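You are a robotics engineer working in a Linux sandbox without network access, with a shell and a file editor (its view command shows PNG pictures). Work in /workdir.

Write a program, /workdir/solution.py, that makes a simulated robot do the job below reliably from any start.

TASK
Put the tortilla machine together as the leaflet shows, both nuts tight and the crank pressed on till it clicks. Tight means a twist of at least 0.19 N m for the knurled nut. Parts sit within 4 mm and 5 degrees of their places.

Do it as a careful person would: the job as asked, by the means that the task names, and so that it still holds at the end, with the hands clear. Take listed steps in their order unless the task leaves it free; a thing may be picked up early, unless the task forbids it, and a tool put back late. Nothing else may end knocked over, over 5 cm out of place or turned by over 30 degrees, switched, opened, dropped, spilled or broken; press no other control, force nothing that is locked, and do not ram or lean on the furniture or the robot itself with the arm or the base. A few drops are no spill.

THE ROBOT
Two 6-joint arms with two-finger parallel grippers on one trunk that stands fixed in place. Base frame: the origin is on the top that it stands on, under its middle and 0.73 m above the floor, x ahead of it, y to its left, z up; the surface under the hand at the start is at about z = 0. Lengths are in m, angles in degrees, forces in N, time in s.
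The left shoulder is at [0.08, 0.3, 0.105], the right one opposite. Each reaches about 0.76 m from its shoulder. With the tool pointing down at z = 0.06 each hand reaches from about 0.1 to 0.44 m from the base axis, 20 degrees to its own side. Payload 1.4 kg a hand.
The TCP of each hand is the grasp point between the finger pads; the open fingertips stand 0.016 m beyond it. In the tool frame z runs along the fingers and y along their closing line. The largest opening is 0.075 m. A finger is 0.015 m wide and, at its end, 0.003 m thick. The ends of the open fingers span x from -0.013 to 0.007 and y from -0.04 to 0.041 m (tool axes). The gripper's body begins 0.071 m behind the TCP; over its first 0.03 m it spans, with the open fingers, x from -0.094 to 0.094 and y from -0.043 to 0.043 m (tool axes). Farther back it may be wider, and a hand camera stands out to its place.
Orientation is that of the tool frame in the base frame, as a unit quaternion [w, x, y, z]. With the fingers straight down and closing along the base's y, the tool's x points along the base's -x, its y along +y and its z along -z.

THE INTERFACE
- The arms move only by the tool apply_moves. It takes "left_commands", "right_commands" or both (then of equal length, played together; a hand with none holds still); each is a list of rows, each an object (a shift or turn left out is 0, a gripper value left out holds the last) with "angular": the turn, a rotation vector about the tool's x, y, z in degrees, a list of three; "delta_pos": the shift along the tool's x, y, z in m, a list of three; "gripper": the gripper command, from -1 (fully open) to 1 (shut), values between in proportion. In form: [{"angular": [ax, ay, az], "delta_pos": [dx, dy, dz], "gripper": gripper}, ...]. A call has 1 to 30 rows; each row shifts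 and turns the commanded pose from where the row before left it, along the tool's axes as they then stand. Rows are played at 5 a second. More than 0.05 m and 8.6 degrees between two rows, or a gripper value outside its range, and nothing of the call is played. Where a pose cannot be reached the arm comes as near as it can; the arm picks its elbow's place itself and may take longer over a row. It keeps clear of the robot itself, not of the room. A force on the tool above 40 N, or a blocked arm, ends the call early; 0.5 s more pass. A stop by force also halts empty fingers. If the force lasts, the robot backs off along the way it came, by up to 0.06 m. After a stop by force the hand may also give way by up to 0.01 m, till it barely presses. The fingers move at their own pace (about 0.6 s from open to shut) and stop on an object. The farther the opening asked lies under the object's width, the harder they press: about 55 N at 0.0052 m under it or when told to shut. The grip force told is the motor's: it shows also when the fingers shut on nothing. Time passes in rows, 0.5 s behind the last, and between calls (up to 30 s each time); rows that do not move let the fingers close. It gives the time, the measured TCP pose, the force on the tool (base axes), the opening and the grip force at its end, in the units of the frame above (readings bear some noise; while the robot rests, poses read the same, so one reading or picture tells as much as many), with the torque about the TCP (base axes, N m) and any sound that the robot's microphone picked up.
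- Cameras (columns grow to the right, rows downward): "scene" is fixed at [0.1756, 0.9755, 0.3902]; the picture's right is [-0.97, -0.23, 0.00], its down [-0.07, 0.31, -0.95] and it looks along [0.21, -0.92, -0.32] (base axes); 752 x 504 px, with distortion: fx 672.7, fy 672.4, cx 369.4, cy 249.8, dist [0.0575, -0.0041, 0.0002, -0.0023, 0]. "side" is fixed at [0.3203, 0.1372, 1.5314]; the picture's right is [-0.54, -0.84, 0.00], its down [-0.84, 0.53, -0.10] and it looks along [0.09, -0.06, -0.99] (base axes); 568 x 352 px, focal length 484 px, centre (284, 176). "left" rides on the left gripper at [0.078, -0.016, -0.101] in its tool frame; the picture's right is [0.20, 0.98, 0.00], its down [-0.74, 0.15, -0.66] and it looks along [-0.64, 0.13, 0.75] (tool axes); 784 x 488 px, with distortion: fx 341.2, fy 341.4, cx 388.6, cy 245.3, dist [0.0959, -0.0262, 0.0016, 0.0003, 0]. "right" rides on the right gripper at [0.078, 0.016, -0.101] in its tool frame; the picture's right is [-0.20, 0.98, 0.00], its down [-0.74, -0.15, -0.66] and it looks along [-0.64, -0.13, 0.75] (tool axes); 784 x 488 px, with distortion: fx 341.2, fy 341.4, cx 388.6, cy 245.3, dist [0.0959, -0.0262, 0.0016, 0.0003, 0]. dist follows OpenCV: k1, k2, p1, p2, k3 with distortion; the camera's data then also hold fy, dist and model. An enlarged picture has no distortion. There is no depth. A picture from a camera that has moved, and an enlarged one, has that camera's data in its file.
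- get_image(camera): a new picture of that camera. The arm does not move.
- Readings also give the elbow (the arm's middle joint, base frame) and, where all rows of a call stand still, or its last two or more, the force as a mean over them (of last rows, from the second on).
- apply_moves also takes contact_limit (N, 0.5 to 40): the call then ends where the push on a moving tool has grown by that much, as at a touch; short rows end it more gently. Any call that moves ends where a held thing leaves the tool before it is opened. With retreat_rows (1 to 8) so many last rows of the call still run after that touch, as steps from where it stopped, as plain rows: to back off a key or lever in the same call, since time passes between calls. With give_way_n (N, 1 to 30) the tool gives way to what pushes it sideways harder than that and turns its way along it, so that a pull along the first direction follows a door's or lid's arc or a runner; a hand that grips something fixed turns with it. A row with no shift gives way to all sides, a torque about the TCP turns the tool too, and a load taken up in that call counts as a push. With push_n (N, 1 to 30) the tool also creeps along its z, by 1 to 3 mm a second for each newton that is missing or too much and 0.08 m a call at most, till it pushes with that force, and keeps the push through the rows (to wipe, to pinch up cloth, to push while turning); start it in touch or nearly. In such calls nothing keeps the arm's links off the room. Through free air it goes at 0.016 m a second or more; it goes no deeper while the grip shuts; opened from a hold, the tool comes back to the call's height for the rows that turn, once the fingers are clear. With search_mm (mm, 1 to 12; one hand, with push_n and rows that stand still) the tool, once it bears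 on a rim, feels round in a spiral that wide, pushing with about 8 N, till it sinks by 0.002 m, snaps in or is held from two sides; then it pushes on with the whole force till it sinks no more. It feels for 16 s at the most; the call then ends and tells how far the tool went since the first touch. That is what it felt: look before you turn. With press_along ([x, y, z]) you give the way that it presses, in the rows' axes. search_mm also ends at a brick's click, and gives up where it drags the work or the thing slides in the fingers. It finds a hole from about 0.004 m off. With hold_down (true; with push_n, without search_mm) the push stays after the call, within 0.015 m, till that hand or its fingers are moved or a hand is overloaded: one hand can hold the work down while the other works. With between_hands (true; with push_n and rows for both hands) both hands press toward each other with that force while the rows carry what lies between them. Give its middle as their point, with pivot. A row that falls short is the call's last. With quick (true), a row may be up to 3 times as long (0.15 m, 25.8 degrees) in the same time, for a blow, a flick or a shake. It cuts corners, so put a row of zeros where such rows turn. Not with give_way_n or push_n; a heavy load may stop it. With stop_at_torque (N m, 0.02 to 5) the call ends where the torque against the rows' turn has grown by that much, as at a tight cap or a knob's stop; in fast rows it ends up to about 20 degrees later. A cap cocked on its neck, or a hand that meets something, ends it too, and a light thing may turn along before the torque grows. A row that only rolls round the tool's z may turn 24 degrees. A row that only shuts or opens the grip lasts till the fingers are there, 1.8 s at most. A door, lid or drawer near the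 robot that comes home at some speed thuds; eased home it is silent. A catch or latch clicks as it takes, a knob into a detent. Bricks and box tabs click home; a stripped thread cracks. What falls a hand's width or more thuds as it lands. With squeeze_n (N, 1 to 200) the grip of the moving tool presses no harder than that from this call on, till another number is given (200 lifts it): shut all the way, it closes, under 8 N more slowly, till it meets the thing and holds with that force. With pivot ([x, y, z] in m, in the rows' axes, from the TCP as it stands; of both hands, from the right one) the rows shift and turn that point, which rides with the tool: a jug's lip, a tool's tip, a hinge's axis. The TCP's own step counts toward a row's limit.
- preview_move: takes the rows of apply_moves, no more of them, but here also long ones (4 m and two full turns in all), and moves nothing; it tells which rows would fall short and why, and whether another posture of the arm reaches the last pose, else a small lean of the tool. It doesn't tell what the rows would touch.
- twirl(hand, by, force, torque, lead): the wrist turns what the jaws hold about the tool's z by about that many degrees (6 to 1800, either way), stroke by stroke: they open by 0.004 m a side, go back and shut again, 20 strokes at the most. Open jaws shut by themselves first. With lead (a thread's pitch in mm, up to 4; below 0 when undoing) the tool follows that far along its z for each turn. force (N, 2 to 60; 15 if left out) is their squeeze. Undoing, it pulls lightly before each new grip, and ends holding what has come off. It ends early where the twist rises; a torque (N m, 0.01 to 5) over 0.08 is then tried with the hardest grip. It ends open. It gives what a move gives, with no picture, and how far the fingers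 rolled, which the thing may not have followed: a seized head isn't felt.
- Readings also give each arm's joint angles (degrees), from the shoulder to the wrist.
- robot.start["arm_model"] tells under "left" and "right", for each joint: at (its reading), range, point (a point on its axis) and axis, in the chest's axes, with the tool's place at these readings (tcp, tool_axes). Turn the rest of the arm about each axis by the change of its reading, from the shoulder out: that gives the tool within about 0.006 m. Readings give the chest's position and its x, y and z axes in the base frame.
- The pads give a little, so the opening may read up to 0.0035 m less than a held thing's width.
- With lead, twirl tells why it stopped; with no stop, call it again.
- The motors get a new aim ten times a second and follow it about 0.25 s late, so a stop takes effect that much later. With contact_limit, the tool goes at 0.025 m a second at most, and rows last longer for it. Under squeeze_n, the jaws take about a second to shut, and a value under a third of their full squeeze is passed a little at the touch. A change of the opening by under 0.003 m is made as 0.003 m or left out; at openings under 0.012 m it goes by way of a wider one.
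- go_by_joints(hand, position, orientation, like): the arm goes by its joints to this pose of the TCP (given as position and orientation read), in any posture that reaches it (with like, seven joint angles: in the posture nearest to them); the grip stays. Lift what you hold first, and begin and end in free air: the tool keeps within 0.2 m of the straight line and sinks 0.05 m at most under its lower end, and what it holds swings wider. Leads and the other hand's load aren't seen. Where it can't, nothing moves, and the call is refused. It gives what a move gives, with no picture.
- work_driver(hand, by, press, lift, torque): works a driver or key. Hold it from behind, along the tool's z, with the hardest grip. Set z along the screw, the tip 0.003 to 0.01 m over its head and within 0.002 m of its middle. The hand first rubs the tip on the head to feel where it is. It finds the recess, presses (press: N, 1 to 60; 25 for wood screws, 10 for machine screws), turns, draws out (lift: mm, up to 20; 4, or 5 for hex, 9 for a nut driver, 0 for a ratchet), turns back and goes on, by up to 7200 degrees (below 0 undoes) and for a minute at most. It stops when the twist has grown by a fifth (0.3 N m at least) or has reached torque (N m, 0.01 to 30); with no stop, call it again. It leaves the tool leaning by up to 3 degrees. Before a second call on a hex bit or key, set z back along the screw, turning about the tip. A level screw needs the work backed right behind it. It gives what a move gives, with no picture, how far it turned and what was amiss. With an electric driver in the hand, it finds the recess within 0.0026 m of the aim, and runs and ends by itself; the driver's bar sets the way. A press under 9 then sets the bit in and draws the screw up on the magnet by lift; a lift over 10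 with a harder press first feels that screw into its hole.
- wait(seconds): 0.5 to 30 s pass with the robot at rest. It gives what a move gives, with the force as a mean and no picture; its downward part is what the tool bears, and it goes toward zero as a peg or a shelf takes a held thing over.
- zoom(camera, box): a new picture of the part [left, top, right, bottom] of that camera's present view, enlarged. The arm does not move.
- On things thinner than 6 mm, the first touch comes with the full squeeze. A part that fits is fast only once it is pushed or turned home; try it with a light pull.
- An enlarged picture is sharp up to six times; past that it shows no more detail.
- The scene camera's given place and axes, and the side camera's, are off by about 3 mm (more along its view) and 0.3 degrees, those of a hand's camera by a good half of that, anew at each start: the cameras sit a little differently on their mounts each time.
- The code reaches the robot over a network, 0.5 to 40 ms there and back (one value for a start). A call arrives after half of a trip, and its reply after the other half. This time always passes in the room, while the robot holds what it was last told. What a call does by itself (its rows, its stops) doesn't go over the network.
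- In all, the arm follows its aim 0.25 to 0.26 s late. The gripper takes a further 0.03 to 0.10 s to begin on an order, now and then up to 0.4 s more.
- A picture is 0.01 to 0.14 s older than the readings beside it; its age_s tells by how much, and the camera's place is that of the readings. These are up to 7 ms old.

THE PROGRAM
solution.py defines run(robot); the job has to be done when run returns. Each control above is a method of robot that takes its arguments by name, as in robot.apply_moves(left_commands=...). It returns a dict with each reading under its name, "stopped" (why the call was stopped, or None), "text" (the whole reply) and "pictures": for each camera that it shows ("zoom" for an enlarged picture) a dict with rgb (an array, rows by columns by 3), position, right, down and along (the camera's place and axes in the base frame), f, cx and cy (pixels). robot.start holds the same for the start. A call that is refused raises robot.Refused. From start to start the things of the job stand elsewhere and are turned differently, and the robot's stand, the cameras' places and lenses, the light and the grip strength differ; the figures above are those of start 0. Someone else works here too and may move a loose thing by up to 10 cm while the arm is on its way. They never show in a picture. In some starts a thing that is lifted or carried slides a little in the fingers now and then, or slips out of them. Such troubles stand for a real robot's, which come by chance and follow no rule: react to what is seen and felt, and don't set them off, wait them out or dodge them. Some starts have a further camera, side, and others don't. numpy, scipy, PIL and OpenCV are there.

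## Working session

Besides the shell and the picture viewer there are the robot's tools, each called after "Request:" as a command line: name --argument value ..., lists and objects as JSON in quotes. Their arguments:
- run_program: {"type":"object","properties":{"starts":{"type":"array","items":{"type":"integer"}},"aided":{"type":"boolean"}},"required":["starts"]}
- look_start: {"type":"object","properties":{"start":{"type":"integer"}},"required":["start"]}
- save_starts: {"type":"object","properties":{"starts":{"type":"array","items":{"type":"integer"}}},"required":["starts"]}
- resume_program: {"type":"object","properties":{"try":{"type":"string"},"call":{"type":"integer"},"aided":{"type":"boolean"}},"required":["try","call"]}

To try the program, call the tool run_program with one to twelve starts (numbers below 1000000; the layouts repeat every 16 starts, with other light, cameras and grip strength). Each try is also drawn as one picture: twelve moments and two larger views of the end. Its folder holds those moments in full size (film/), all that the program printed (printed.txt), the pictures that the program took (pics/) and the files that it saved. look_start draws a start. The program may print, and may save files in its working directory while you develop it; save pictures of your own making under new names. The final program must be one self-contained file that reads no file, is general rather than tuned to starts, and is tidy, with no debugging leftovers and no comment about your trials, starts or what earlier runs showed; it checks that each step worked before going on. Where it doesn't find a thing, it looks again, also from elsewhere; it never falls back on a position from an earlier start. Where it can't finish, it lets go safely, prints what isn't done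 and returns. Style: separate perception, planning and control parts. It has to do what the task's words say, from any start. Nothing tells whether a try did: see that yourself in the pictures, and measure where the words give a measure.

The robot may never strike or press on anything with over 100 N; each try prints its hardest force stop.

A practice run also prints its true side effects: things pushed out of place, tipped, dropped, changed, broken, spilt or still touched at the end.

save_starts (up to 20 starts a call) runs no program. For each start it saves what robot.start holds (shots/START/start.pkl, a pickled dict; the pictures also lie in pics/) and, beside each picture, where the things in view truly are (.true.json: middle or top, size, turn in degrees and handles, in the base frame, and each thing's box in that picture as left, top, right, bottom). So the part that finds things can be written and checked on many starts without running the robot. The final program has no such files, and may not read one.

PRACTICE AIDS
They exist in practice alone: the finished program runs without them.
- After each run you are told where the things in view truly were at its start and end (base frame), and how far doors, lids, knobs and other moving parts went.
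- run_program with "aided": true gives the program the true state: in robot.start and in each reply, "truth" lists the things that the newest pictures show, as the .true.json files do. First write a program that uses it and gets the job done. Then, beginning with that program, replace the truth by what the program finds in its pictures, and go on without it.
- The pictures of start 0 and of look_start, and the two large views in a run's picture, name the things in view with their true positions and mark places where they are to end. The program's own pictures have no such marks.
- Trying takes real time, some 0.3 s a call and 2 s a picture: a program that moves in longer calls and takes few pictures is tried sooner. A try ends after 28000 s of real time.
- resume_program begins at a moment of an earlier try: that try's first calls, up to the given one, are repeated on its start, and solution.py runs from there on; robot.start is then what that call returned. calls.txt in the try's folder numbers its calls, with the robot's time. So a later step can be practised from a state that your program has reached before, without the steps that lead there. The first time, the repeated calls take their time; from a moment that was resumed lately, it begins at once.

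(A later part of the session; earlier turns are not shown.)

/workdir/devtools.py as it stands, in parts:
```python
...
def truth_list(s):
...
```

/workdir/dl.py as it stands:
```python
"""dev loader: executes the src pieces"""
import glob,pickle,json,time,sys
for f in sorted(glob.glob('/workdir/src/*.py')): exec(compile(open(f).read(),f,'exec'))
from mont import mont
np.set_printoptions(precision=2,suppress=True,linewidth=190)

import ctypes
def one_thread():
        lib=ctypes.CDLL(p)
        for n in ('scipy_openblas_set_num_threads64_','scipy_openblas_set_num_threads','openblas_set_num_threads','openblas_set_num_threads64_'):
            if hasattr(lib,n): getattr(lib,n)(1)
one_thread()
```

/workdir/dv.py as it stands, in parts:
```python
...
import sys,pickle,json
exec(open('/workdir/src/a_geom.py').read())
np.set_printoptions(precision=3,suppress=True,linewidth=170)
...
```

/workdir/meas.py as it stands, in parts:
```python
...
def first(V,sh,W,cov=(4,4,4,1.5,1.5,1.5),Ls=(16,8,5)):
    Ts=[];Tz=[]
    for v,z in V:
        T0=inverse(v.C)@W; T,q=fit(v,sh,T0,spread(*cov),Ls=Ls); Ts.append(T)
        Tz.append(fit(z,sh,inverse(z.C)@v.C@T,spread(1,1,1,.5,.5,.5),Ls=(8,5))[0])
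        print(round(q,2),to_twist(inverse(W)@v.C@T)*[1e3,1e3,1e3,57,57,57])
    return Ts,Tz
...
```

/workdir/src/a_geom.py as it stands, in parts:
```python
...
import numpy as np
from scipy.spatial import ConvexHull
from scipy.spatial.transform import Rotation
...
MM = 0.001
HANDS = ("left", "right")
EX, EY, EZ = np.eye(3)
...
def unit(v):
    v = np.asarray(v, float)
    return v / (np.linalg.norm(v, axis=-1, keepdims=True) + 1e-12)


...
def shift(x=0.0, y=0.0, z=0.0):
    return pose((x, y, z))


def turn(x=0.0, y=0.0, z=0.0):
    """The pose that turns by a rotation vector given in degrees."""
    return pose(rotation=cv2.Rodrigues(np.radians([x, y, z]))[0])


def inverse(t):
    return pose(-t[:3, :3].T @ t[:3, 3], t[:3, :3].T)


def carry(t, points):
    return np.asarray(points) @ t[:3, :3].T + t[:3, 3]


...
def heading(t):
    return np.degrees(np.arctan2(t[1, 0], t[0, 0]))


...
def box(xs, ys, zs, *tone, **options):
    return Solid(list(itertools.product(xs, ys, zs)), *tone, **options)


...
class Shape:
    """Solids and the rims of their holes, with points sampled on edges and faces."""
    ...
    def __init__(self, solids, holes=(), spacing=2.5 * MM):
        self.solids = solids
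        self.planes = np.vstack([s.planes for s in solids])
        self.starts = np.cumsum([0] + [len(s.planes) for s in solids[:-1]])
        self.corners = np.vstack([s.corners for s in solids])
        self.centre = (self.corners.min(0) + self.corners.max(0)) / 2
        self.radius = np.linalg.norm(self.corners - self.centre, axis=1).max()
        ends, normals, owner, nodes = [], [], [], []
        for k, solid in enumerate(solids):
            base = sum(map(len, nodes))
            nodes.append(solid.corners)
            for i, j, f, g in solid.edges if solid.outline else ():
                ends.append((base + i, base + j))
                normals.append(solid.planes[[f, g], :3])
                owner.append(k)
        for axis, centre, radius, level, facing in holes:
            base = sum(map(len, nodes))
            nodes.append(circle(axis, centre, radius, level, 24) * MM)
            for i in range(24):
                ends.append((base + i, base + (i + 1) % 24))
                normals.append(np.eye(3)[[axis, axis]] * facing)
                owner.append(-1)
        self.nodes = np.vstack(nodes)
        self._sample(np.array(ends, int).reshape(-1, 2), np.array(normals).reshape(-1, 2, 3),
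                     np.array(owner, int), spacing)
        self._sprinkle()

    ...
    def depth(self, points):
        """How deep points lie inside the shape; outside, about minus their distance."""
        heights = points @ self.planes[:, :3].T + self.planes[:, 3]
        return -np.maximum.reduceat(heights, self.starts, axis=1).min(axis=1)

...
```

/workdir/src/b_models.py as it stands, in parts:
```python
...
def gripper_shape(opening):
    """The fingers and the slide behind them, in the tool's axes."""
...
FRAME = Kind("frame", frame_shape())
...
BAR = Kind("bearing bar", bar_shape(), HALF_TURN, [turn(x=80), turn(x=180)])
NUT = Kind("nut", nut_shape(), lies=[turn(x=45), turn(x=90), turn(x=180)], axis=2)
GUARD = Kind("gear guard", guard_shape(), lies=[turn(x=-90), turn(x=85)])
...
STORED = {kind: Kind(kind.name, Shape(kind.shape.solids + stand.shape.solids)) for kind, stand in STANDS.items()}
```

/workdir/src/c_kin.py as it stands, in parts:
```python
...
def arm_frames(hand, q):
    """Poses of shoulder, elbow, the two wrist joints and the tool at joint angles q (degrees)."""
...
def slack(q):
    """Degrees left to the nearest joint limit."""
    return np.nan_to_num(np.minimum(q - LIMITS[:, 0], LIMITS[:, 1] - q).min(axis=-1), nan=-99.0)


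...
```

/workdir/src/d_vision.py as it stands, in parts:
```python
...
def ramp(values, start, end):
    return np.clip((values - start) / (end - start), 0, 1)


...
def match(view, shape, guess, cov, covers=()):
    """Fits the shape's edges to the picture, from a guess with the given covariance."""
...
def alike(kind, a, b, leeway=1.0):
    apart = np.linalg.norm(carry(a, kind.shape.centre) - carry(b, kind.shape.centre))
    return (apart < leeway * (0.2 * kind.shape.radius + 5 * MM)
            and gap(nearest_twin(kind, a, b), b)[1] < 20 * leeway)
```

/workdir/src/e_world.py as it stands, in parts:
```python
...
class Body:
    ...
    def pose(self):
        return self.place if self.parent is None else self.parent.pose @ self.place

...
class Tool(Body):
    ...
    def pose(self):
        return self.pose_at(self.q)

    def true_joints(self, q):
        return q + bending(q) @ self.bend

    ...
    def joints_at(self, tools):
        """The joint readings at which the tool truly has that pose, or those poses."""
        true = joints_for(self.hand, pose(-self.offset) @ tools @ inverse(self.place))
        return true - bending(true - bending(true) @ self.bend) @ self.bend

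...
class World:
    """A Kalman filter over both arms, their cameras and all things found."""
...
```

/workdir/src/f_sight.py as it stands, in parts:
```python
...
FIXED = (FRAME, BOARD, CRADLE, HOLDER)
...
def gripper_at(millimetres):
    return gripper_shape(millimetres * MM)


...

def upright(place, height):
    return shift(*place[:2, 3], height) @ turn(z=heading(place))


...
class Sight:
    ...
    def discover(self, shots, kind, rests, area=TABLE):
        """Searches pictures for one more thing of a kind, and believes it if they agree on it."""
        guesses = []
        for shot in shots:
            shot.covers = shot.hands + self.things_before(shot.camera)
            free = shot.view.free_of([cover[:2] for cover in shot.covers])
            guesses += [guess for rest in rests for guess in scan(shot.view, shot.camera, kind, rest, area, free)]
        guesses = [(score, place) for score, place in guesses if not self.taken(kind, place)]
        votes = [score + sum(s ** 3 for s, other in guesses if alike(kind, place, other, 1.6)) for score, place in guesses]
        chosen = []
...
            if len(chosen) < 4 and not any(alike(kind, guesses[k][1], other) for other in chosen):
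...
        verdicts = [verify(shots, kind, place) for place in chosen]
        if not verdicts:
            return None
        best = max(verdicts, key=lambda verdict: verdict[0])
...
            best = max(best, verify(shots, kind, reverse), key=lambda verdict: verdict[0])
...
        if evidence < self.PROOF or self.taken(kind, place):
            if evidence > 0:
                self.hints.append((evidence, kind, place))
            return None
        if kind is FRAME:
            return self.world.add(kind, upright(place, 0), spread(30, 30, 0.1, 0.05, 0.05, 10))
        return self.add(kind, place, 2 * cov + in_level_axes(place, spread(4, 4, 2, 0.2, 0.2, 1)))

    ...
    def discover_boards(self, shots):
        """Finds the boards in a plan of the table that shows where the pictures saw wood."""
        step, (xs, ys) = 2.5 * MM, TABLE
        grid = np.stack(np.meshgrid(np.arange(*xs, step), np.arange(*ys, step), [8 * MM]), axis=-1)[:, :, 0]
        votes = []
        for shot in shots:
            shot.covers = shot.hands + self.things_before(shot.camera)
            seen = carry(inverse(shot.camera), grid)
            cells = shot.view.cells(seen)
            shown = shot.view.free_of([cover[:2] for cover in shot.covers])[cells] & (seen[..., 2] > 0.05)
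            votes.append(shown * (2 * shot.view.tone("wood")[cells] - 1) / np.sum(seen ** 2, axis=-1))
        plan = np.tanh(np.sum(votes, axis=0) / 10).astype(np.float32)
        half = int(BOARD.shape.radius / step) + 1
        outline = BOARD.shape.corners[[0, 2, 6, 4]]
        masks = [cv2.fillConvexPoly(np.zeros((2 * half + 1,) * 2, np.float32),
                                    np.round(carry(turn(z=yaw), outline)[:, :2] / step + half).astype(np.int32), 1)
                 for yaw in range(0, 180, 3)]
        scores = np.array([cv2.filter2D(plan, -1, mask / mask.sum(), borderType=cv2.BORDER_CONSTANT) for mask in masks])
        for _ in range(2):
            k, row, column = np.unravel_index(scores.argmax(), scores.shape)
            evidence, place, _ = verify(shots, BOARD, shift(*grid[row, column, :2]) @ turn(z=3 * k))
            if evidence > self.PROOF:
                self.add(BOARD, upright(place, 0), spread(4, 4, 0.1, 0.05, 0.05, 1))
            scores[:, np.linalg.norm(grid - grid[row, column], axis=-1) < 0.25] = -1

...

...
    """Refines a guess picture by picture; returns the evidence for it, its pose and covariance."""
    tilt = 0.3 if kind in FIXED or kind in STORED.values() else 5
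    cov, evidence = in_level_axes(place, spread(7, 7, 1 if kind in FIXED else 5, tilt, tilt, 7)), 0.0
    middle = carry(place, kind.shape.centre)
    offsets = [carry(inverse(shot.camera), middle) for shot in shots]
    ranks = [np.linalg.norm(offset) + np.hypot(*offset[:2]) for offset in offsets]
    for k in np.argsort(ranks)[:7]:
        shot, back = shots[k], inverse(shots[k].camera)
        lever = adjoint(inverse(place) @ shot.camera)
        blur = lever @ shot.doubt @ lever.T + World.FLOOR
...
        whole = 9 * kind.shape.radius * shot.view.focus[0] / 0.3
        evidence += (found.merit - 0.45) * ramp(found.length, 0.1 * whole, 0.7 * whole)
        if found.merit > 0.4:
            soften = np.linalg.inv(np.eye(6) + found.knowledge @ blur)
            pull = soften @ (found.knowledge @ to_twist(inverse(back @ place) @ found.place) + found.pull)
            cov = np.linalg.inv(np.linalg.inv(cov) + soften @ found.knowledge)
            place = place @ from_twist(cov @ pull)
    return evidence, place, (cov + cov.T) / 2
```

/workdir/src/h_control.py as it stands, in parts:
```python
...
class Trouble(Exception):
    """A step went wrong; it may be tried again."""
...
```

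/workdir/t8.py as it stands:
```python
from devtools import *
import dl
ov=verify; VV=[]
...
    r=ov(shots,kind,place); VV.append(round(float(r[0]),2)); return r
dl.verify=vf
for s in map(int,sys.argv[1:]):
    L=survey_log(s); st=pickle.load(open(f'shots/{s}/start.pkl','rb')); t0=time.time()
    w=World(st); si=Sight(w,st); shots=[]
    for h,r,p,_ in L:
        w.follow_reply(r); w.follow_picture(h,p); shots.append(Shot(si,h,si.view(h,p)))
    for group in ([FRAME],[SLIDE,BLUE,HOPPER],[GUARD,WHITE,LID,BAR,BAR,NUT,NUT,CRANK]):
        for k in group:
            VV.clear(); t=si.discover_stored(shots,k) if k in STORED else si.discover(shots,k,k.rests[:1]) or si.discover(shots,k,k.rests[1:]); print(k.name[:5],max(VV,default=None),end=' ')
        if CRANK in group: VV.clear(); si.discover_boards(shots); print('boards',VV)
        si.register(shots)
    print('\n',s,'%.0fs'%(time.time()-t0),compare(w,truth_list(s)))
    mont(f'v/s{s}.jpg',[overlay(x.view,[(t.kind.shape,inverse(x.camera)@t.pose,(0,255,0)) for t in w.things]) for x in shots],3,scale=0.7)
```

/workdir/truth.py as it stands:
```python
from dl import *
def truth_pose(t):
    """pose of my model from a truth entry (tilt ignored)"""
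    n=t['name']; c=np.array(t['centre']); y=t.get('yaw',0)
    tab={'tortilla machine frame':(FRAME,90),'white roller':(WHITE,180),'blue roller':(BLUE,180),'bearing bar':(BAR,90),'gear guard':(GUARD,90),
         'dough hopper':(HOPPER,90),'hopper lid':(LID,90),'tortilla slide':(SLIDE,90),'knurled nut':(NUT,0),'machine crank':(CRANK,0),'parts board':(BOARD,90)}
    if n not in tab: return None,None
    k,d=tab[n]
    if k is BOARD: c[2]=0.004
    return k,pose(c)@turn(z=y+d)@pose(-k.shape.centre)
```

View /workdir/v/x.jpg

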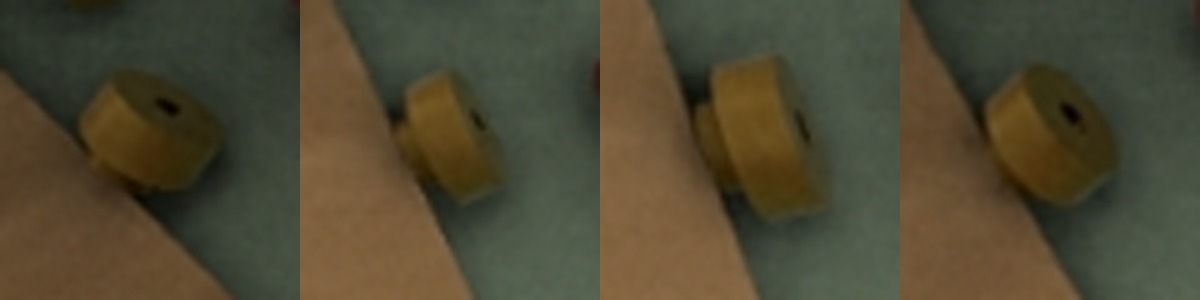

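```bash
cd /workdir && python - <<'E'
s=open('/workdir/src/f_sight.py').read()
a=s.index("        chosen = []\n"); b=s.index("        evidence, place, cov = best")
s=s[:a]+'''        chosen = []
        for k in np.argsort(votes)[::-1]:
            if len(chosen) < 3 + len(rests) and not any(alike(kind, guesses[k][1], other) for other in chosen):
                chosen.append(guesses[k][1])
        if not chosen:
            return None
        tilt = 0.3 if kind is FRAME or kind in STORED.values() else max(5, np.degrees(3.5 * MM / kind.shape.radius))
        best = max((verify(shots, kind, place, tilt) for place in chosen), key=first)
        if len(kind.same) == 1 and kind is not NUT:
            reverse = pose(best[1][:3, 3], turn(z=180)[:3, :3] @ best[1][:3, :3])
            best = max(best, verify(shots, kind, reverse, tilt), key=first)
        if tilt > 1 and best[1][2, 2] > 0.9:
            middle = carry(best[1], kind.shape.centre)
            flat = shift(*middle[:2], 6 * MM) @ turn(z=heading(best[1])) @ kind.rests[0]
            evidence, *found = verify(shots, kind, flat, 0.7)
            best = max(best, (1.1 * evidence, *found), key=first)
'''+s[b:]
s=s.replace('''def verify(shots, kind, place):''','''def verify(shots, kind, place, tilt):''')
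s=s.replace("    tilt = 0.3 if kind in FIXED or kind in STORED.values() else 5\n","")
s=s.replace("tilt, tilt, 7)), 0.0","tilt, tilt, max(tilt, 7))), 0.0")
s=s.replace("@ turn(z=3 * k))","@ turn(z=3 * k), 0.3)")
s=s.replace('''def upright(''','''def first(entry):
    return entry[0]


def upright(''')
s=s.replace('''found = match(shot.view, kind.shape, back @ place, cov + blur, shot.covers)
        whole = 9 *''','''found = match(shot.view, kind.shape, back @ place, cov + blur, shot.covers)
        whole = 7 *''')
open('/workdir/src/f_sight.py','w').write(s)
s=open('/workdir/src/b_models.py').read()
s=s.replace("lies=[turn(x=45), turn(x=90), turn(x=180)]","lies=[turn(x=25), turn(x=50), turn(x=85), turn(x=180)]")
open('/workdir/src/b_models.py','w').write(s)
E
sed -i 's/def vf(shots,kind,place):/def vf(shots,kind,place,tilt):/; s/r=ov(shots,kind,place)/r=ov(shots,kind,place,tilt)/' t8.py
(python t8.py 0 6 > v/a.txt & python t8.py 14 15 > v/b.txt; wait); cat v/a.txt v/b.txt
```

```text
frame 1.3 slide 1.71 blue  1.15 hoppe 1.75 gear  1.16 white 1.12 lid 0.84 beari 2.16 beari 1.42 nut 2.18 nut 1.65 crank 1.12 boards [0.59, 0.81]

 0 39s frame [ 5 -1 -1] 0; whit [ 5 -1  2] 0; blue [6 0 2] 0; bar [ 5 -1  1] 10; bar [ 5 -1  1] 0; guard [ 6 -1  0] 0; hopper [ 5 -6 -3] 3; lid [-1 -3 -1] 3; slide [ 3 -1  2] 2; nut [ 5 -1  0] 0; nut [ 5  0 -1] 1; crank [ 3 -5 -2] 1; board [31 -1  0] 0 !!!; board [ 2 -4  0] 0
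frame 1.33 slide 1.29 blue  0.59 hoppe 1.33 gear  0.7 white 1.66 lid 0.66 beari 2.09 beari 1.49 nut 1.88 nut 1.69 crank 0.21 boards [0.94, 0.89]

 6 40s frame [1 0 0] 0; whit [0 1 2] 0; blue [0 1 3] 1; bar [1 1 0] 0; bar [ 2  0 -1] 9; guard [1 2 1] 0; hopper [ 6 -1 -5] 1; lid [ 6 -5 -3] 1; slide [ 2 -2  1] 2; nut [0 2 1] 0; nut [0 1 0] 0; crank [ 1 -2 -1] 1; board [0 1 0] 0; board [ 1 -1  0] 0
frame 1.33 slide 1.81 blue  0.34 hoppe 1.88 gear  1.55 white 1.52 lid 0.93 beari 1.29 beari 1.4 nut 2.22 nut 2.05 crank 0.17 boards [0.69, -0.27]

 14 40s frame [1 2 0] 0; whit [-1  3  2] 0; blue [0 3 1] 1; bar [0 3 1] 2; bar [0 2 1] 2; guard [1 3 0] 0; hopper [ 2  1 -2] 1; lid [ 4 -3 -4] 1; slide [4 1 0] 1; nut [1 3 0] 0; crank [ 2 -1 -2] 1; board [0 3 0] 0; board [ -3 642   0] 7 !!!; nut [0 3 0] 0
frame 1.14 slide 1.82 blue  1.03 hoppe 1.32 gear  1.38 white 1.2 lid 0.83 beari 2.28 beari 1.96 nut 1.72 nut 0.63 crank 0.47 boards [0.44, 1.02]

 15 42s frame [3 1 0] 0; whit [1 2 2] 0; blue [1 3 2] 0; bar [2 3 0] 1; bar [4 2 0] 10; guard [2 4 1] 1; hopper [ 3 -1  0] 0; lid [ 6 -3 -2] 1; slide [-4  1  2] 1; nut [ 3  2 -1] 58; nut [ 2  2 -1] 0; crank [ 3 -2 -2] 2; board [20  3  0] 1 !!!; board [ 2 -1  0] 0
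```

```bash
cd /workdir
cat > src/g_plan.py <<'E'


# =============================================================================
# Planning: clearance and paths
# =============================================================================

JOINT_LEVERS = np.array([5.5, 5.5, 5.5, 4.5, 4.0, 4.0]) * MM
AMPLE = 12 * MM


def stride(a, b):
    """About how far the hand travels between two sets of joint angles."""
    return np.linalg.norm((a - b) * JOINT_LEVERS, axis=-1)


def skin(shape, edge_count, spot_count):
    return np.vstack([points[::max(1, len(points) // count)]
                      for points, count in ((shape.points, edge_count), (shape.spots, spot_count))])


FINGERS = skin(Shape(gripper_shape(0.02).solids[1:4]), 130, 50) + [0, 0.01, 0]
PALM = skin(Shape([box((-94, 10), (-60, 60), (-78, -49)), box((-95, -15), (-29, 29), (-166, -78)),
                   box((72, 98), (-31, 31), (-124, -95)), box((-15, 72), (-14, 14), (-135, -108))]), 260, 160)
WRIST_PARTS = skin(Shape([box((-30, 74), (-35, 35), (-35, 35)), box((44, 104), (-30, 30), (-35, 100))]), 60, 20)


def hand_points(opening):
    """Points on the gripper in the tool's axes, and the extra room that each is given."""
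    finger = FINGERS - [0, opening / 2, 0]
    return np.vstack([finger, finger * [1, -1, 1], PALM]), np.r_[np.zeros(2 * len(finger)), np.full(len(PALM), 3 * MM)]


def overreach(points):
    """How far points stand out beyond the work, where the room is not known."""
    limit = np.where(points[:, 2] > 0.22, 0.49, 0.51 + 0.3 * points[:, 2])
    return np.max(points[:, 0] - limit)


class Space:
    """Tells how much room a hand, and what it holds, has among the known things."""

    def __init__(self, world, hand, load=None, without=()):
        self.tool = world.tools[hand]
        self.load = np.zeros((0, 3)) if load is None else carry(load.place, skin(load.kind.shape, 300, 100))
        things = [(thing.kind.shape, thing.pose) for thing in world.things if thing is not load and thing not in without]
        things += [(gripper_at(75), tool.pose) for tool in world.tools.values() if tool is not self.tool]
        self.things = [(shape, inverse(place), carry(place, shape.centre)) for shape, place in things]

    def points(self, q, opening):
        frames = arm_frames(self.tool.hand, self.tool.true_joints(q))
        points, margins = hand_points(opening)
        points = np.vstack([carry(frames[-1] @ self.tool.place, np.vstack([points, self.load])),
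                            carry(frames[2], WRIST_PARTS)]) + self.tool.offset
        return points, np.r_[margins, np.zeros(len(self.load)), np.full(len(WRIST_PARTS), 5 * MM)]

    def room(self, q, opening, enough=-1.0):
        """The least clearance, up to AMPLE; the search ends once it is under enough."""
        points, margins = self.points(q, opening)
        posts = [np.hypot(*(points[:, :2] - middle).T) - 0.07 for middle in ((0.06, 0.3), (0.06, -0.3), (0, 0))]
        beside = np.maximum(np.min(posts, axis=0), points[:, 2] - 0.17)
        least = min(AMPLE, np.min(np.minimum(points[:, 2], beside) - margins))
        low, high = points.min(axis=0), points.max(axis=0)
        for shape, back, middle in self.things:
            if least < enough:
                break
            if np.linalg.norm(middle - np.clip(middle, low, high)) < shape.radius + AMPLE:
                local = carry(back, points)
                near = np.all(np.abs(local - shape.centre) < shape.half_size + least + 5 * MM, axis=1)
                if near.any():
                    least = min(least, np.min(-shape.depth(local[near]) - margins[near]))
        return least

    def overreach(self, q):
        return overreach(self.points(q, 0.04)[0])

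    def path(self, start, goal, opening):
        """Joint angles to pass through from start to goal, found in a roadmap of raised postures."""
        ends = [(q, self.room(q, opening) - MM) for q in (start, goal)]
        farthest = max(self.overreach(start), self.overreach(goal), 0) + 12 * MM

        def free(q):
            need = min(AMPLE - MM, *(room + 0.2 * stride(q, end) for end, room in ends))
            return self.room(q, opening, need) >= need and self.overreach(q) < farthest

        def passable(a, b):
            shares = np.linspace(0, 1, 2 + int(stride(a, b) / (7 * MM)))[1:-1]
            return all(free(a + share * (b - a)) for share in DICE.permutation(shares))

        nodes, verdicts = [start, goal], {}
        for size in (0.4, 0.7, 1.0, 1.0, 1.4, 1.4, 2.0):
            lengths = stride(np.array(nodes)[:, None], np.array(nodes)) + 0.03
            for _ in range(80):
                for (i, j), good in verdicts.items():
                    lengths[i, j] = lengths[j, i] = lengths[i, j] * good
                before = dijkstra(lengths, indices=1, return_predecessors=True)[1]
                route = [0]
                while before[route[-1]] >= 0:
                    route.append(before[route[-1]])
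                if len(route) == 1:
                    break
                for i, j in zip(route, route[1:]):
                    if (i, j) not in verdicts:
                        verdicts[i, j] = passable(nodes[i], nodes[j])
                    if not verdicts[i, j]:
                        break
                else:
                    return [nodes[k] for k in route[1:]]
            samples = (start + DICE.uniform(-0.3, 1.3, (40, 1)).clip(0, 1) * (goal - start)
                       + size * DICE.normal((0, -12, 0, -3, 0, 0), (9, 10, 12, 12, 7, 10), (40, 6)))
            nodes += [q for q in samples if slack(q) > 3 and free(q)][:14]
        raise Trouble(f"no free way for the {self.tool.hand} hand")


# =============================================================================
# Planning: grips
# =============================================================================

class Grip:
    """The tool's pose in a part's axes, and the part's width there."""

    def __init__(self, place, width, cost):
        self.place, self.width, self.cost = place, width, cost


def pinches(point, across, width, depth, cost=0.0):
    """Grips from all sides on a point (mm), closing along a direction, the tips that far past the point."""
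    across = unit(across)
    aside = unit(np.cross(across, EY if abs(across[1]) < 0.9 else EX))
    for sign, angle in itertools.product(SIDES, range(0, 360, 10)):
        axes = np.c_[aside, sign * across, np.cross(aside, sign * across)]
        yield Grip(pose(np.array(point) * MM, axes) @ turn(y=angle) @ at(2, 0, depth - 15.5), width * MM, cost)


def round_pinches(point, axis, width, depth, cost=0.0):
    for angle in range(0, 180, 12):
        yield from pinches(point, turn(*angle * np.eye(3)[axis])[:3, 0], width, depth, cost)


@functools.lru_cache(maxsize=None)
def grips_of(kind):
    sets = {
        "roller": lambda: [round_pinches((0, 5, 0), 1, 46, 11), round_pinches((0, 5, 0), 1, 46, 6, 0.6)],
        "bearing bar": lambda: [pinches((x, 0, 22.8), EY, 18, depth, abs(x) / 20 + (8 - depth) / 5)
                                for x in (0, -14, 14) for depth in (8, 5)],
        "nut": lambda: [round_pinches((0, 0, 10), 2, 24.8, 5)],
        "gear guard": lambda: [pinches((x, -4, 96.8), EY, 12, depth, abs(x) / 60 + (12 - depth) / 6)
                               for x in (-36, -24, 24, 36) for depth in (12, 7)]
        + [pinches((x, 0, z), EY, 4, 5, 1.0) for x in (-48, 48) for z in (92, 80)],
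        "hopper": lambda: [pinches((0, side * 49.55, 44), EY, 3, 9, 0.3) for side in SIDES]
        + [pinches((side * 35.4, y, 44), EX, 3, 9, abs(y) / 30) for side in SIDES for y in (0, -18, 18)],
        "lid": lambda: [round_pinches((0, 0, 29.5), 2, 25.4, 8)],
        "slide": lambda: [pinches((-59, 0, 21), EY, 38.4, 7), pinches((-59, 0, 22), EX, 5.8, 9)],
        "crank": lambda: [round_pinches((0, -11, 0), 1, 20.1, 5)],
    }
    grips = []
    for grip in itertools.chain(*sets["roller" if kind in (WHITE, BLUE) else kind.name]()):
        points, margins = hand_points(grip.width + 4 * MM)
        points = carry(grip.place, points)
        near = np.all(np.abs(points - kind.shape.centre) < kind.shape.half_size + 4 * MM, axis=1)
        if np.min(-kind.shape.depth(points[near]) - margins[near], initial=1) > 0.8 * MM:
            grips.append(grip)
    return grips


class Seat:
    """Where a part goes in the machine, and how it gets there."""

    def __init__(self, name, kind, place, stops, way_out=EZ, early=0.0, spins=None):
        self.name, self.kind, self.place = name, kind, place
        self.stops, self.way_out, self.early = np.array(stops) * MM, np.array(way_out, float), early * MM
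        self.variants = spins or [(same, 0.0) for same in kind.same]
        self.part = None

    def pose(self, frame, variant, height=0.0):
        return frame.pose @ pose(self.way_out * height) @ self.place @ variant


def posture_costs(tool, poses):
    """Joint angles for tool poses, and a cost for nearness to the joints' limits and for leaning."""
    q = tool.joints_at(poses)
    margin = slack(q)
    lean = np.degrees(np.arccos(np.clip(-poses[..., 2, 2], -1, 1)))
    camera_height = (poses @ [0.097, 0, -0.095, 1])[..., 2]
    cost = (lean / 45) ** 2 + 2 * ramp(margin, 18, 2) ** 2 + 2 * ramp(q[..., 2], 45, 15) ** 2
    return q, np.where((margin > 2) & (camera_height > 15 * MM) & (lean < 75), cost, np.inf)


def crowding(room, least=0.7 * MM):
    return np.inf if room < least else 3 * ramp(room, 7 * MM, 0) ** 2


class Grasp:
    """A hand and a grip with which a part can be taken and brought to its goal."""

    BACK, LIFT, SPARE = 45 * MM, 32 * MM, 14 * MM

    def __init__(self, hand, grip, variant, release, cost):
        self.hand, self.grip, self.variant, self.release, self.cost = hand, grip, variant, release, cost


def taking_poses(tools):
    return np.stack([tools, tools @ shift(z=-Grasp.BACK / 3), tools @ shift(z=-Grasp.BACK), shift(z=Grasp.LIFT) @ tools], 1)


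def taking_cost(space, grip, joints):
    cost = 0.0
    for q in joints[:3]:
        cost = max(cost, crowding(space.room(q, grip.width + Grasp.SPARE, 0)))
        if cost == np.inf:
            return cost
    return cost + ramp(max(space.overreach(q) for q in joints[[0, 3]]), 0, 0.1) * 6


def leaving_cost(space, seat, grip, tool):
    """The cost of letting go at the seat, and how far short of it that has to be."""
    best = np.inf, 0.0
    for release in np.arange(0, seat.early + 0.1 * MM, 1.5 * MM):
        there = pose(seat.way_out * release) @ tool
        poses = np.array([there, pose(seat.way_out * 8 * MM) @ there, there @ shift(z=-10 * MM), there @ shift(z=-25 * MM)])
        cost = 0.0
        for q in space.tool.joints_at(poses):
            cost = max(cost, crowding(space.room(q, grip.width + 4 * MM, 0)) if slack(q) > 0 else np.inf)
            if cost == np.inf:
                break
        best = min(best, (cost + release / (4 * MM), release))
    return best


def choose_grasp(world, thing, seat, shunned=()):
    """The cheapest way to take a thing where it lies and bring it to its seat, or None."""
    grips, frame = grips_of(thing.kind), world.all(FRAME)[0]
    places, own = np.array([grip.place for grip in grips]), np.array([grip.cost for grip in grips])
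    options, spaces, taking = [], {}, {}
    for hand, tool in world.tools.items():
        spaces[hand] = Space(world, hand, without=[thing])
        taking[hand], costs = posture_costs(tool, taking_poses(thing.pose @ places))
        costs = own + costs.max(axis=1) + [3 * ((hand, grip) in shunned) for grip in grips]
        usable = np.flatnonzero(np.isfinite(costs))
        for variant, extra in seat.variants:
            goals = np.array([seat.pose(frame, variant, height) for height in (0, seat.stops[0])])
            totals = costs[usable] + extra + posture_costs(tool, goals @ places[usable, None])[1].max(axis=1)
            options += [(total, hand, k, variant) for total, k in zip(totals, usable) if np.isfinite(total)]
    best, taken, tests = None, {}, 0
    for total, hand, k, variant in sorted(options, key=first):
        if best is not None and (total > best.cost or tests > 500) or tests > 3000:
            break
        if (hand, k) not in taken:
            taken[hand, k] = taking_cost(spaces[hand], grips[k], taking[hand][k])
            tests += 1
        total += taken[hand, k]
        if total < (np.inf if best is None else best.cost):
            extra, release = leaving_cost(spaces[hand], seat, grips[k], seat.pose(frame, variant) @ grips[k].place)
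            tests += 1
            if total + extra < (np.inf if best is None else best.cost):
                best = Grasp(hand, grips[k], variant, release, total + extra)
    return best


def spins(axis, angles, cost):
    return [(turn(*angle * np.eye(3)[axis]), cost(angle)) for angle in angles]


def leaflet():
    """The seats in the leaflet's order."""
    rolled = spins(1, range(-180, 180, 15), lambda angle: min(abs(angle) / 6, 5))
    return [Seat("white roller", WHITE, at(SLOT_X, 0, AXLE_Z), (58, 33), spins=rolled),
            Seat("blue roller", BLUE, at(-SLOT_X, 0, AXLE_Z), (58, 33), early=7.5, spins=rolled),
            *(Seat("bearing bar", BAR, at(0, side * WALL_Y, WALL_TOP - 18.9), (34, 22.5), early=3) for side in SIDES),
            *(Seat("nut", NUT, at(0, side * WALL_Y, BAR_TOP), (24, 13.5), spins=spins(2, range(0, 360, 15), np.zeros_like))
              for side in SIDES),
            Seat("gear guard", GUARD, at(0, 95.1, 11.8), (50, 41.5), early=7.5),
            Seat("hopper", HOPPER, at(0, 0, BAR_TOP - 8), (26, 11.5)),
            Seat("lid", LID, at(0, 0, BAR_TOP + 36.2), (20, 11)),
            Seat("slide", SLIDE, at(-52, 0, 11.8), (80, 64), way_out=(-1, 0, 0.05)),
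            Seat("crank", CRANK, at(SLOT_X, -81, AXLE_Z), (34, 22), way_out=-EY,
                 spins=spins(1, range(-30, 211, 15), lambda angle: abs(angle - 90) / 60))]
E
python - <<'E'
s=open('/workdir/src/a_geom.py').read()
s=s.replace("from scipy.spatial import ConvexHull","from scipy.sparse.csgraph import dijkstra\nfrom scipy.spatial import ConvexHull")
s=s.replace("        self.radius = np.linalg.norm(self.corners","        self.half_size = np.ptp(self.corners, axis=0) / 2\n        self.radius = np.linalg.norm(self.corners")
open('/workdir/src/a_geom.py','w').write(s)
E
cat > t14.py <<'E'
from devtools import *
def truth_world(s):
    st=pickle.load(open(f'shots/{s}/start.pkl','rb')); w=World(st)
    for t in truth_list(s):
        k,T=truth_pose(t)
        if k is None: continue
        if k is BAR and t.get('tilt',0)>3: T=shift(z=0.004)@T
        if k is NUT and t.get('tilt',0)>3: T=pose(t['centre'])@turn(x=57)@pose(-k.shape.centre)
        th=w.add(k,T,World.FLOOR)
        if k in STANDS: w.add(STANDS[k],T,World.FLOOR)
    for h in HANDS: w.tools[h].q=np.array([-30,-8,92,83,90,0.])
    return w
if __name__=='__main__':
  for s in map(int,sys.argv[1:]):
    w=truth_world(s); frame=w.all(FRAME)[0]; used=[]; print('start',s)
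    for seat in leaflet():
        t0=time.time(); th=[t for t in w.all(seat.kind) if t not in used][0]; used.append(th)
        g=choose_grasp(w,th,seat); t1=time.time()
        if g is None: print('  ',seat.name,'NONE %.1fs'%(t1-t0)); th.place=seat.pose(frame,np.eye(4)); continue
        tool=w.tools[g.hand]; P=th.pose@g.grip.place; Q=seat.pose(frame,g.variant)@g.grip.place; sp=Space(w,g.hand,without=[th])
        qa,qb=tool.joints_at(P),tool.joints_at(Q)
        info='room %.1f %.1f over %.0f'%(sp.room(qa,g.grip.width+.014)*1e3,sp.room(tool.joints_at(pose(seat.way_out*g.release)@Q),g.grip.width+.004)*1e3,sp.overreach(qa)*1e3)
        th.parent,th.place=tool,inverse(g.grip.place)
        try: n=len(Space(w,g.hand,th).path(tool.joints_at(shift(z=Grasp.LIFT)@P),tool.joints_at(pose(seat.way_out*seat.stops[0])@Q),g.grip.width))
        except Trouble: n='NOPATH'
        th.parent,th.place=None,seat.pose(frame,g.variant)
        print('  %-12s %s c%.1f rel%.1f w%.0f at'%(seat.name,g.hand[0],g.cost,g.release*1e3,g.grip.width*1e3),(g.grip.place[:3,3]*1e3).round().astype(int),'z',P[:3,2].round(1),Q[:3,2].round(1),qb.round().astype(int),info,'path',n,'%.1f %.1fs'%(t1-t0,time.time()-t1))
E
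python t14.py 0 6
```

```text
start 0
  white roller l c0.3 rel0.0 w46 at [-1  8  4] z [ 0.2 -0.2 -1. ] [ 0.2 -0.2 -1. ] [ 47  18  93  53  92 -44] room 8.4 12.0 over -52 path 2 0.3 0.2s
  blue roller  l c4.9 rel4.5 w46 at [-6  7  8] z [ 0.6 -0.  -0.8] [ 0.6 -0.  -0.8] [ 66  11 109  43 122 -29] room 2.8 3.5 over -206 path 3 0.7 0.3s
  bearing bar  l c6.8 rel1.5 w18 at [-4  0 29] z [-0.2 -0.3 -0.9] [ 0.3  0.  -0.9] [ 54  29  69  70 106  52] room 12.0 4.9 over 71 path 3 0.1 0.4s
   bearing bar NONE 0.0s
  nut          l c1.8 rel0.0 w25 at [-3 -2 20] z [ 0.2  0.5 -0.9] [ 0.5  0.1 -0.9] [  68   25   83   67  120 -101] room 4.2 4.6 over -45 path 2 0.3 0.1s
  nut          l c1.1 rel0.0 w25 at [ 0 -4 20] z [ 0.2  0.  -1. ] [ 0.2 -0.  -1. ] [36 13 88 72 96 35] room 4.2 5.4 over -90 path 2 0.5 0.2s
  gear guard   l c12.6 rel7.5 w12 at [33 -4 99] z [ 0.   0.5 -0.9] [ 0.5  0.  -0.9] [ 35   1 108  45 107  31] room 12.0 0.9 over 85 path 2 0.2 0.1s
  hopper       r c2.8 rel0.0 w3 at [ -6 -50  47] z [ 0.8 -0.  -0.6] [ 0.8  0.  -0.6] [ 61   3 103  43 132  49] room 12.0 9.2 over -15 path 2 0.2 0.2s
  lid          r c1.6 rel0.0 w25 at [-6 -2 34] z [ 0.6 -0.2 -0.8] [ 0.6  0.2 -0.8] [ 58  11  84  52 115  33] room 12.0 12.0 over -4 path 3 0.2 0.2s
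   slide NONE 0.1s
   crank NONE 0.2s
start 6
  white roller l c0.5 rel0.0 w46 at [-1  8  3] z [ 0.2 -0.3 -0.9] [ 0.2 -0.3 -0.9] [ 54  28  79  49  87 -38] room 6.8 12.0 over -54 path 2 0.0 0.1s
  blue roller  l c4.8 rel4.5 w46 at [-6  7  8] z [ 0.6 -0.  -0.8] [ 0.6 -0.  -0.8] [ 71  32  79  55 124 -23] room 2.8 3.5 over -205 path 2 0.6 0.5s
  bearing bar  l c2.8 rel0.0 w18 at [-6  0 27] z [ 0.6  0.  -0.8] [ 0.6  0.  -0.8] [ 67  44  50  68 126  61] room 12.0 5.0 over -33 path 2 0.0 0.2s
   bearing bar NONE 0.0s
  nut          l c3.9 rel0.0 w25 at [ 8 -1 17] z [ 0.6 -0.2 -0.8] [ 0.6 -0.1 -0.8] [ 67  40  53  65 124  54] room 1.4 4.8 over -54 path 3 0.1 0.2s
  nut          r c1.5 rel0.0 w25 at [ 0 -2 21] z [ 0.3 -0.1 -0.9] [ 0.3 -0.1 -0.9] [  63   18   87   69  109 -106] room 4.4 4.6 over -204 path 2 0.7 0.1s
   gear guard NONE 0.0s
  hopper       r c3.0 rel0.0 w3 at [  6 -50  47] z [ 0.8  0.  -0.6] [ 0.8 -0.  -0.6] [ 60   3 103  43 132  49] room 12.0 9.2 over 3 path 3 0.0 0.2s
  lid          r c2.4 rel0.0 w25 at [ 0 -6 34] z [ 0.6 -0.1 -0.8] [ 0.   0.6 -0.8] [ 30   2  93  62  56 -53] room 12.0 12.0 over 14 path 3 0.1 0.1s
   slide NONE 0.0s
   crank NONE 0.0s
```

```bash
cd /workdir && ls && wc -l src/*.py
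```

```text
__pycache__
devtools.py
dl.py
dv.py
kin0.py
lib0.py
m_frame.py
m_grip.py
m_p1.py
m_p2.py
m_p3.py
m_roll.py
meas.py
mont.py
pics
runs
sheet.py
shots
solution.py
src
start0
t1.py
t10.py
t11.py
t12.py
t13.py
t14.py
t2.py
t3.py
t4.py
t5.py
t6.py
t7.py
t8.py
t9.py
tab.py
truth.py
v
  222 src/a_geom.py
  152 src/b_models.py
   85 src/c_kin.py
  291 src/d_vision.py
  171 src/e_world.py
  218 src/f_sight.py
  276 src/g_plan.py
  106 src/h_control.py
 1521 total
```

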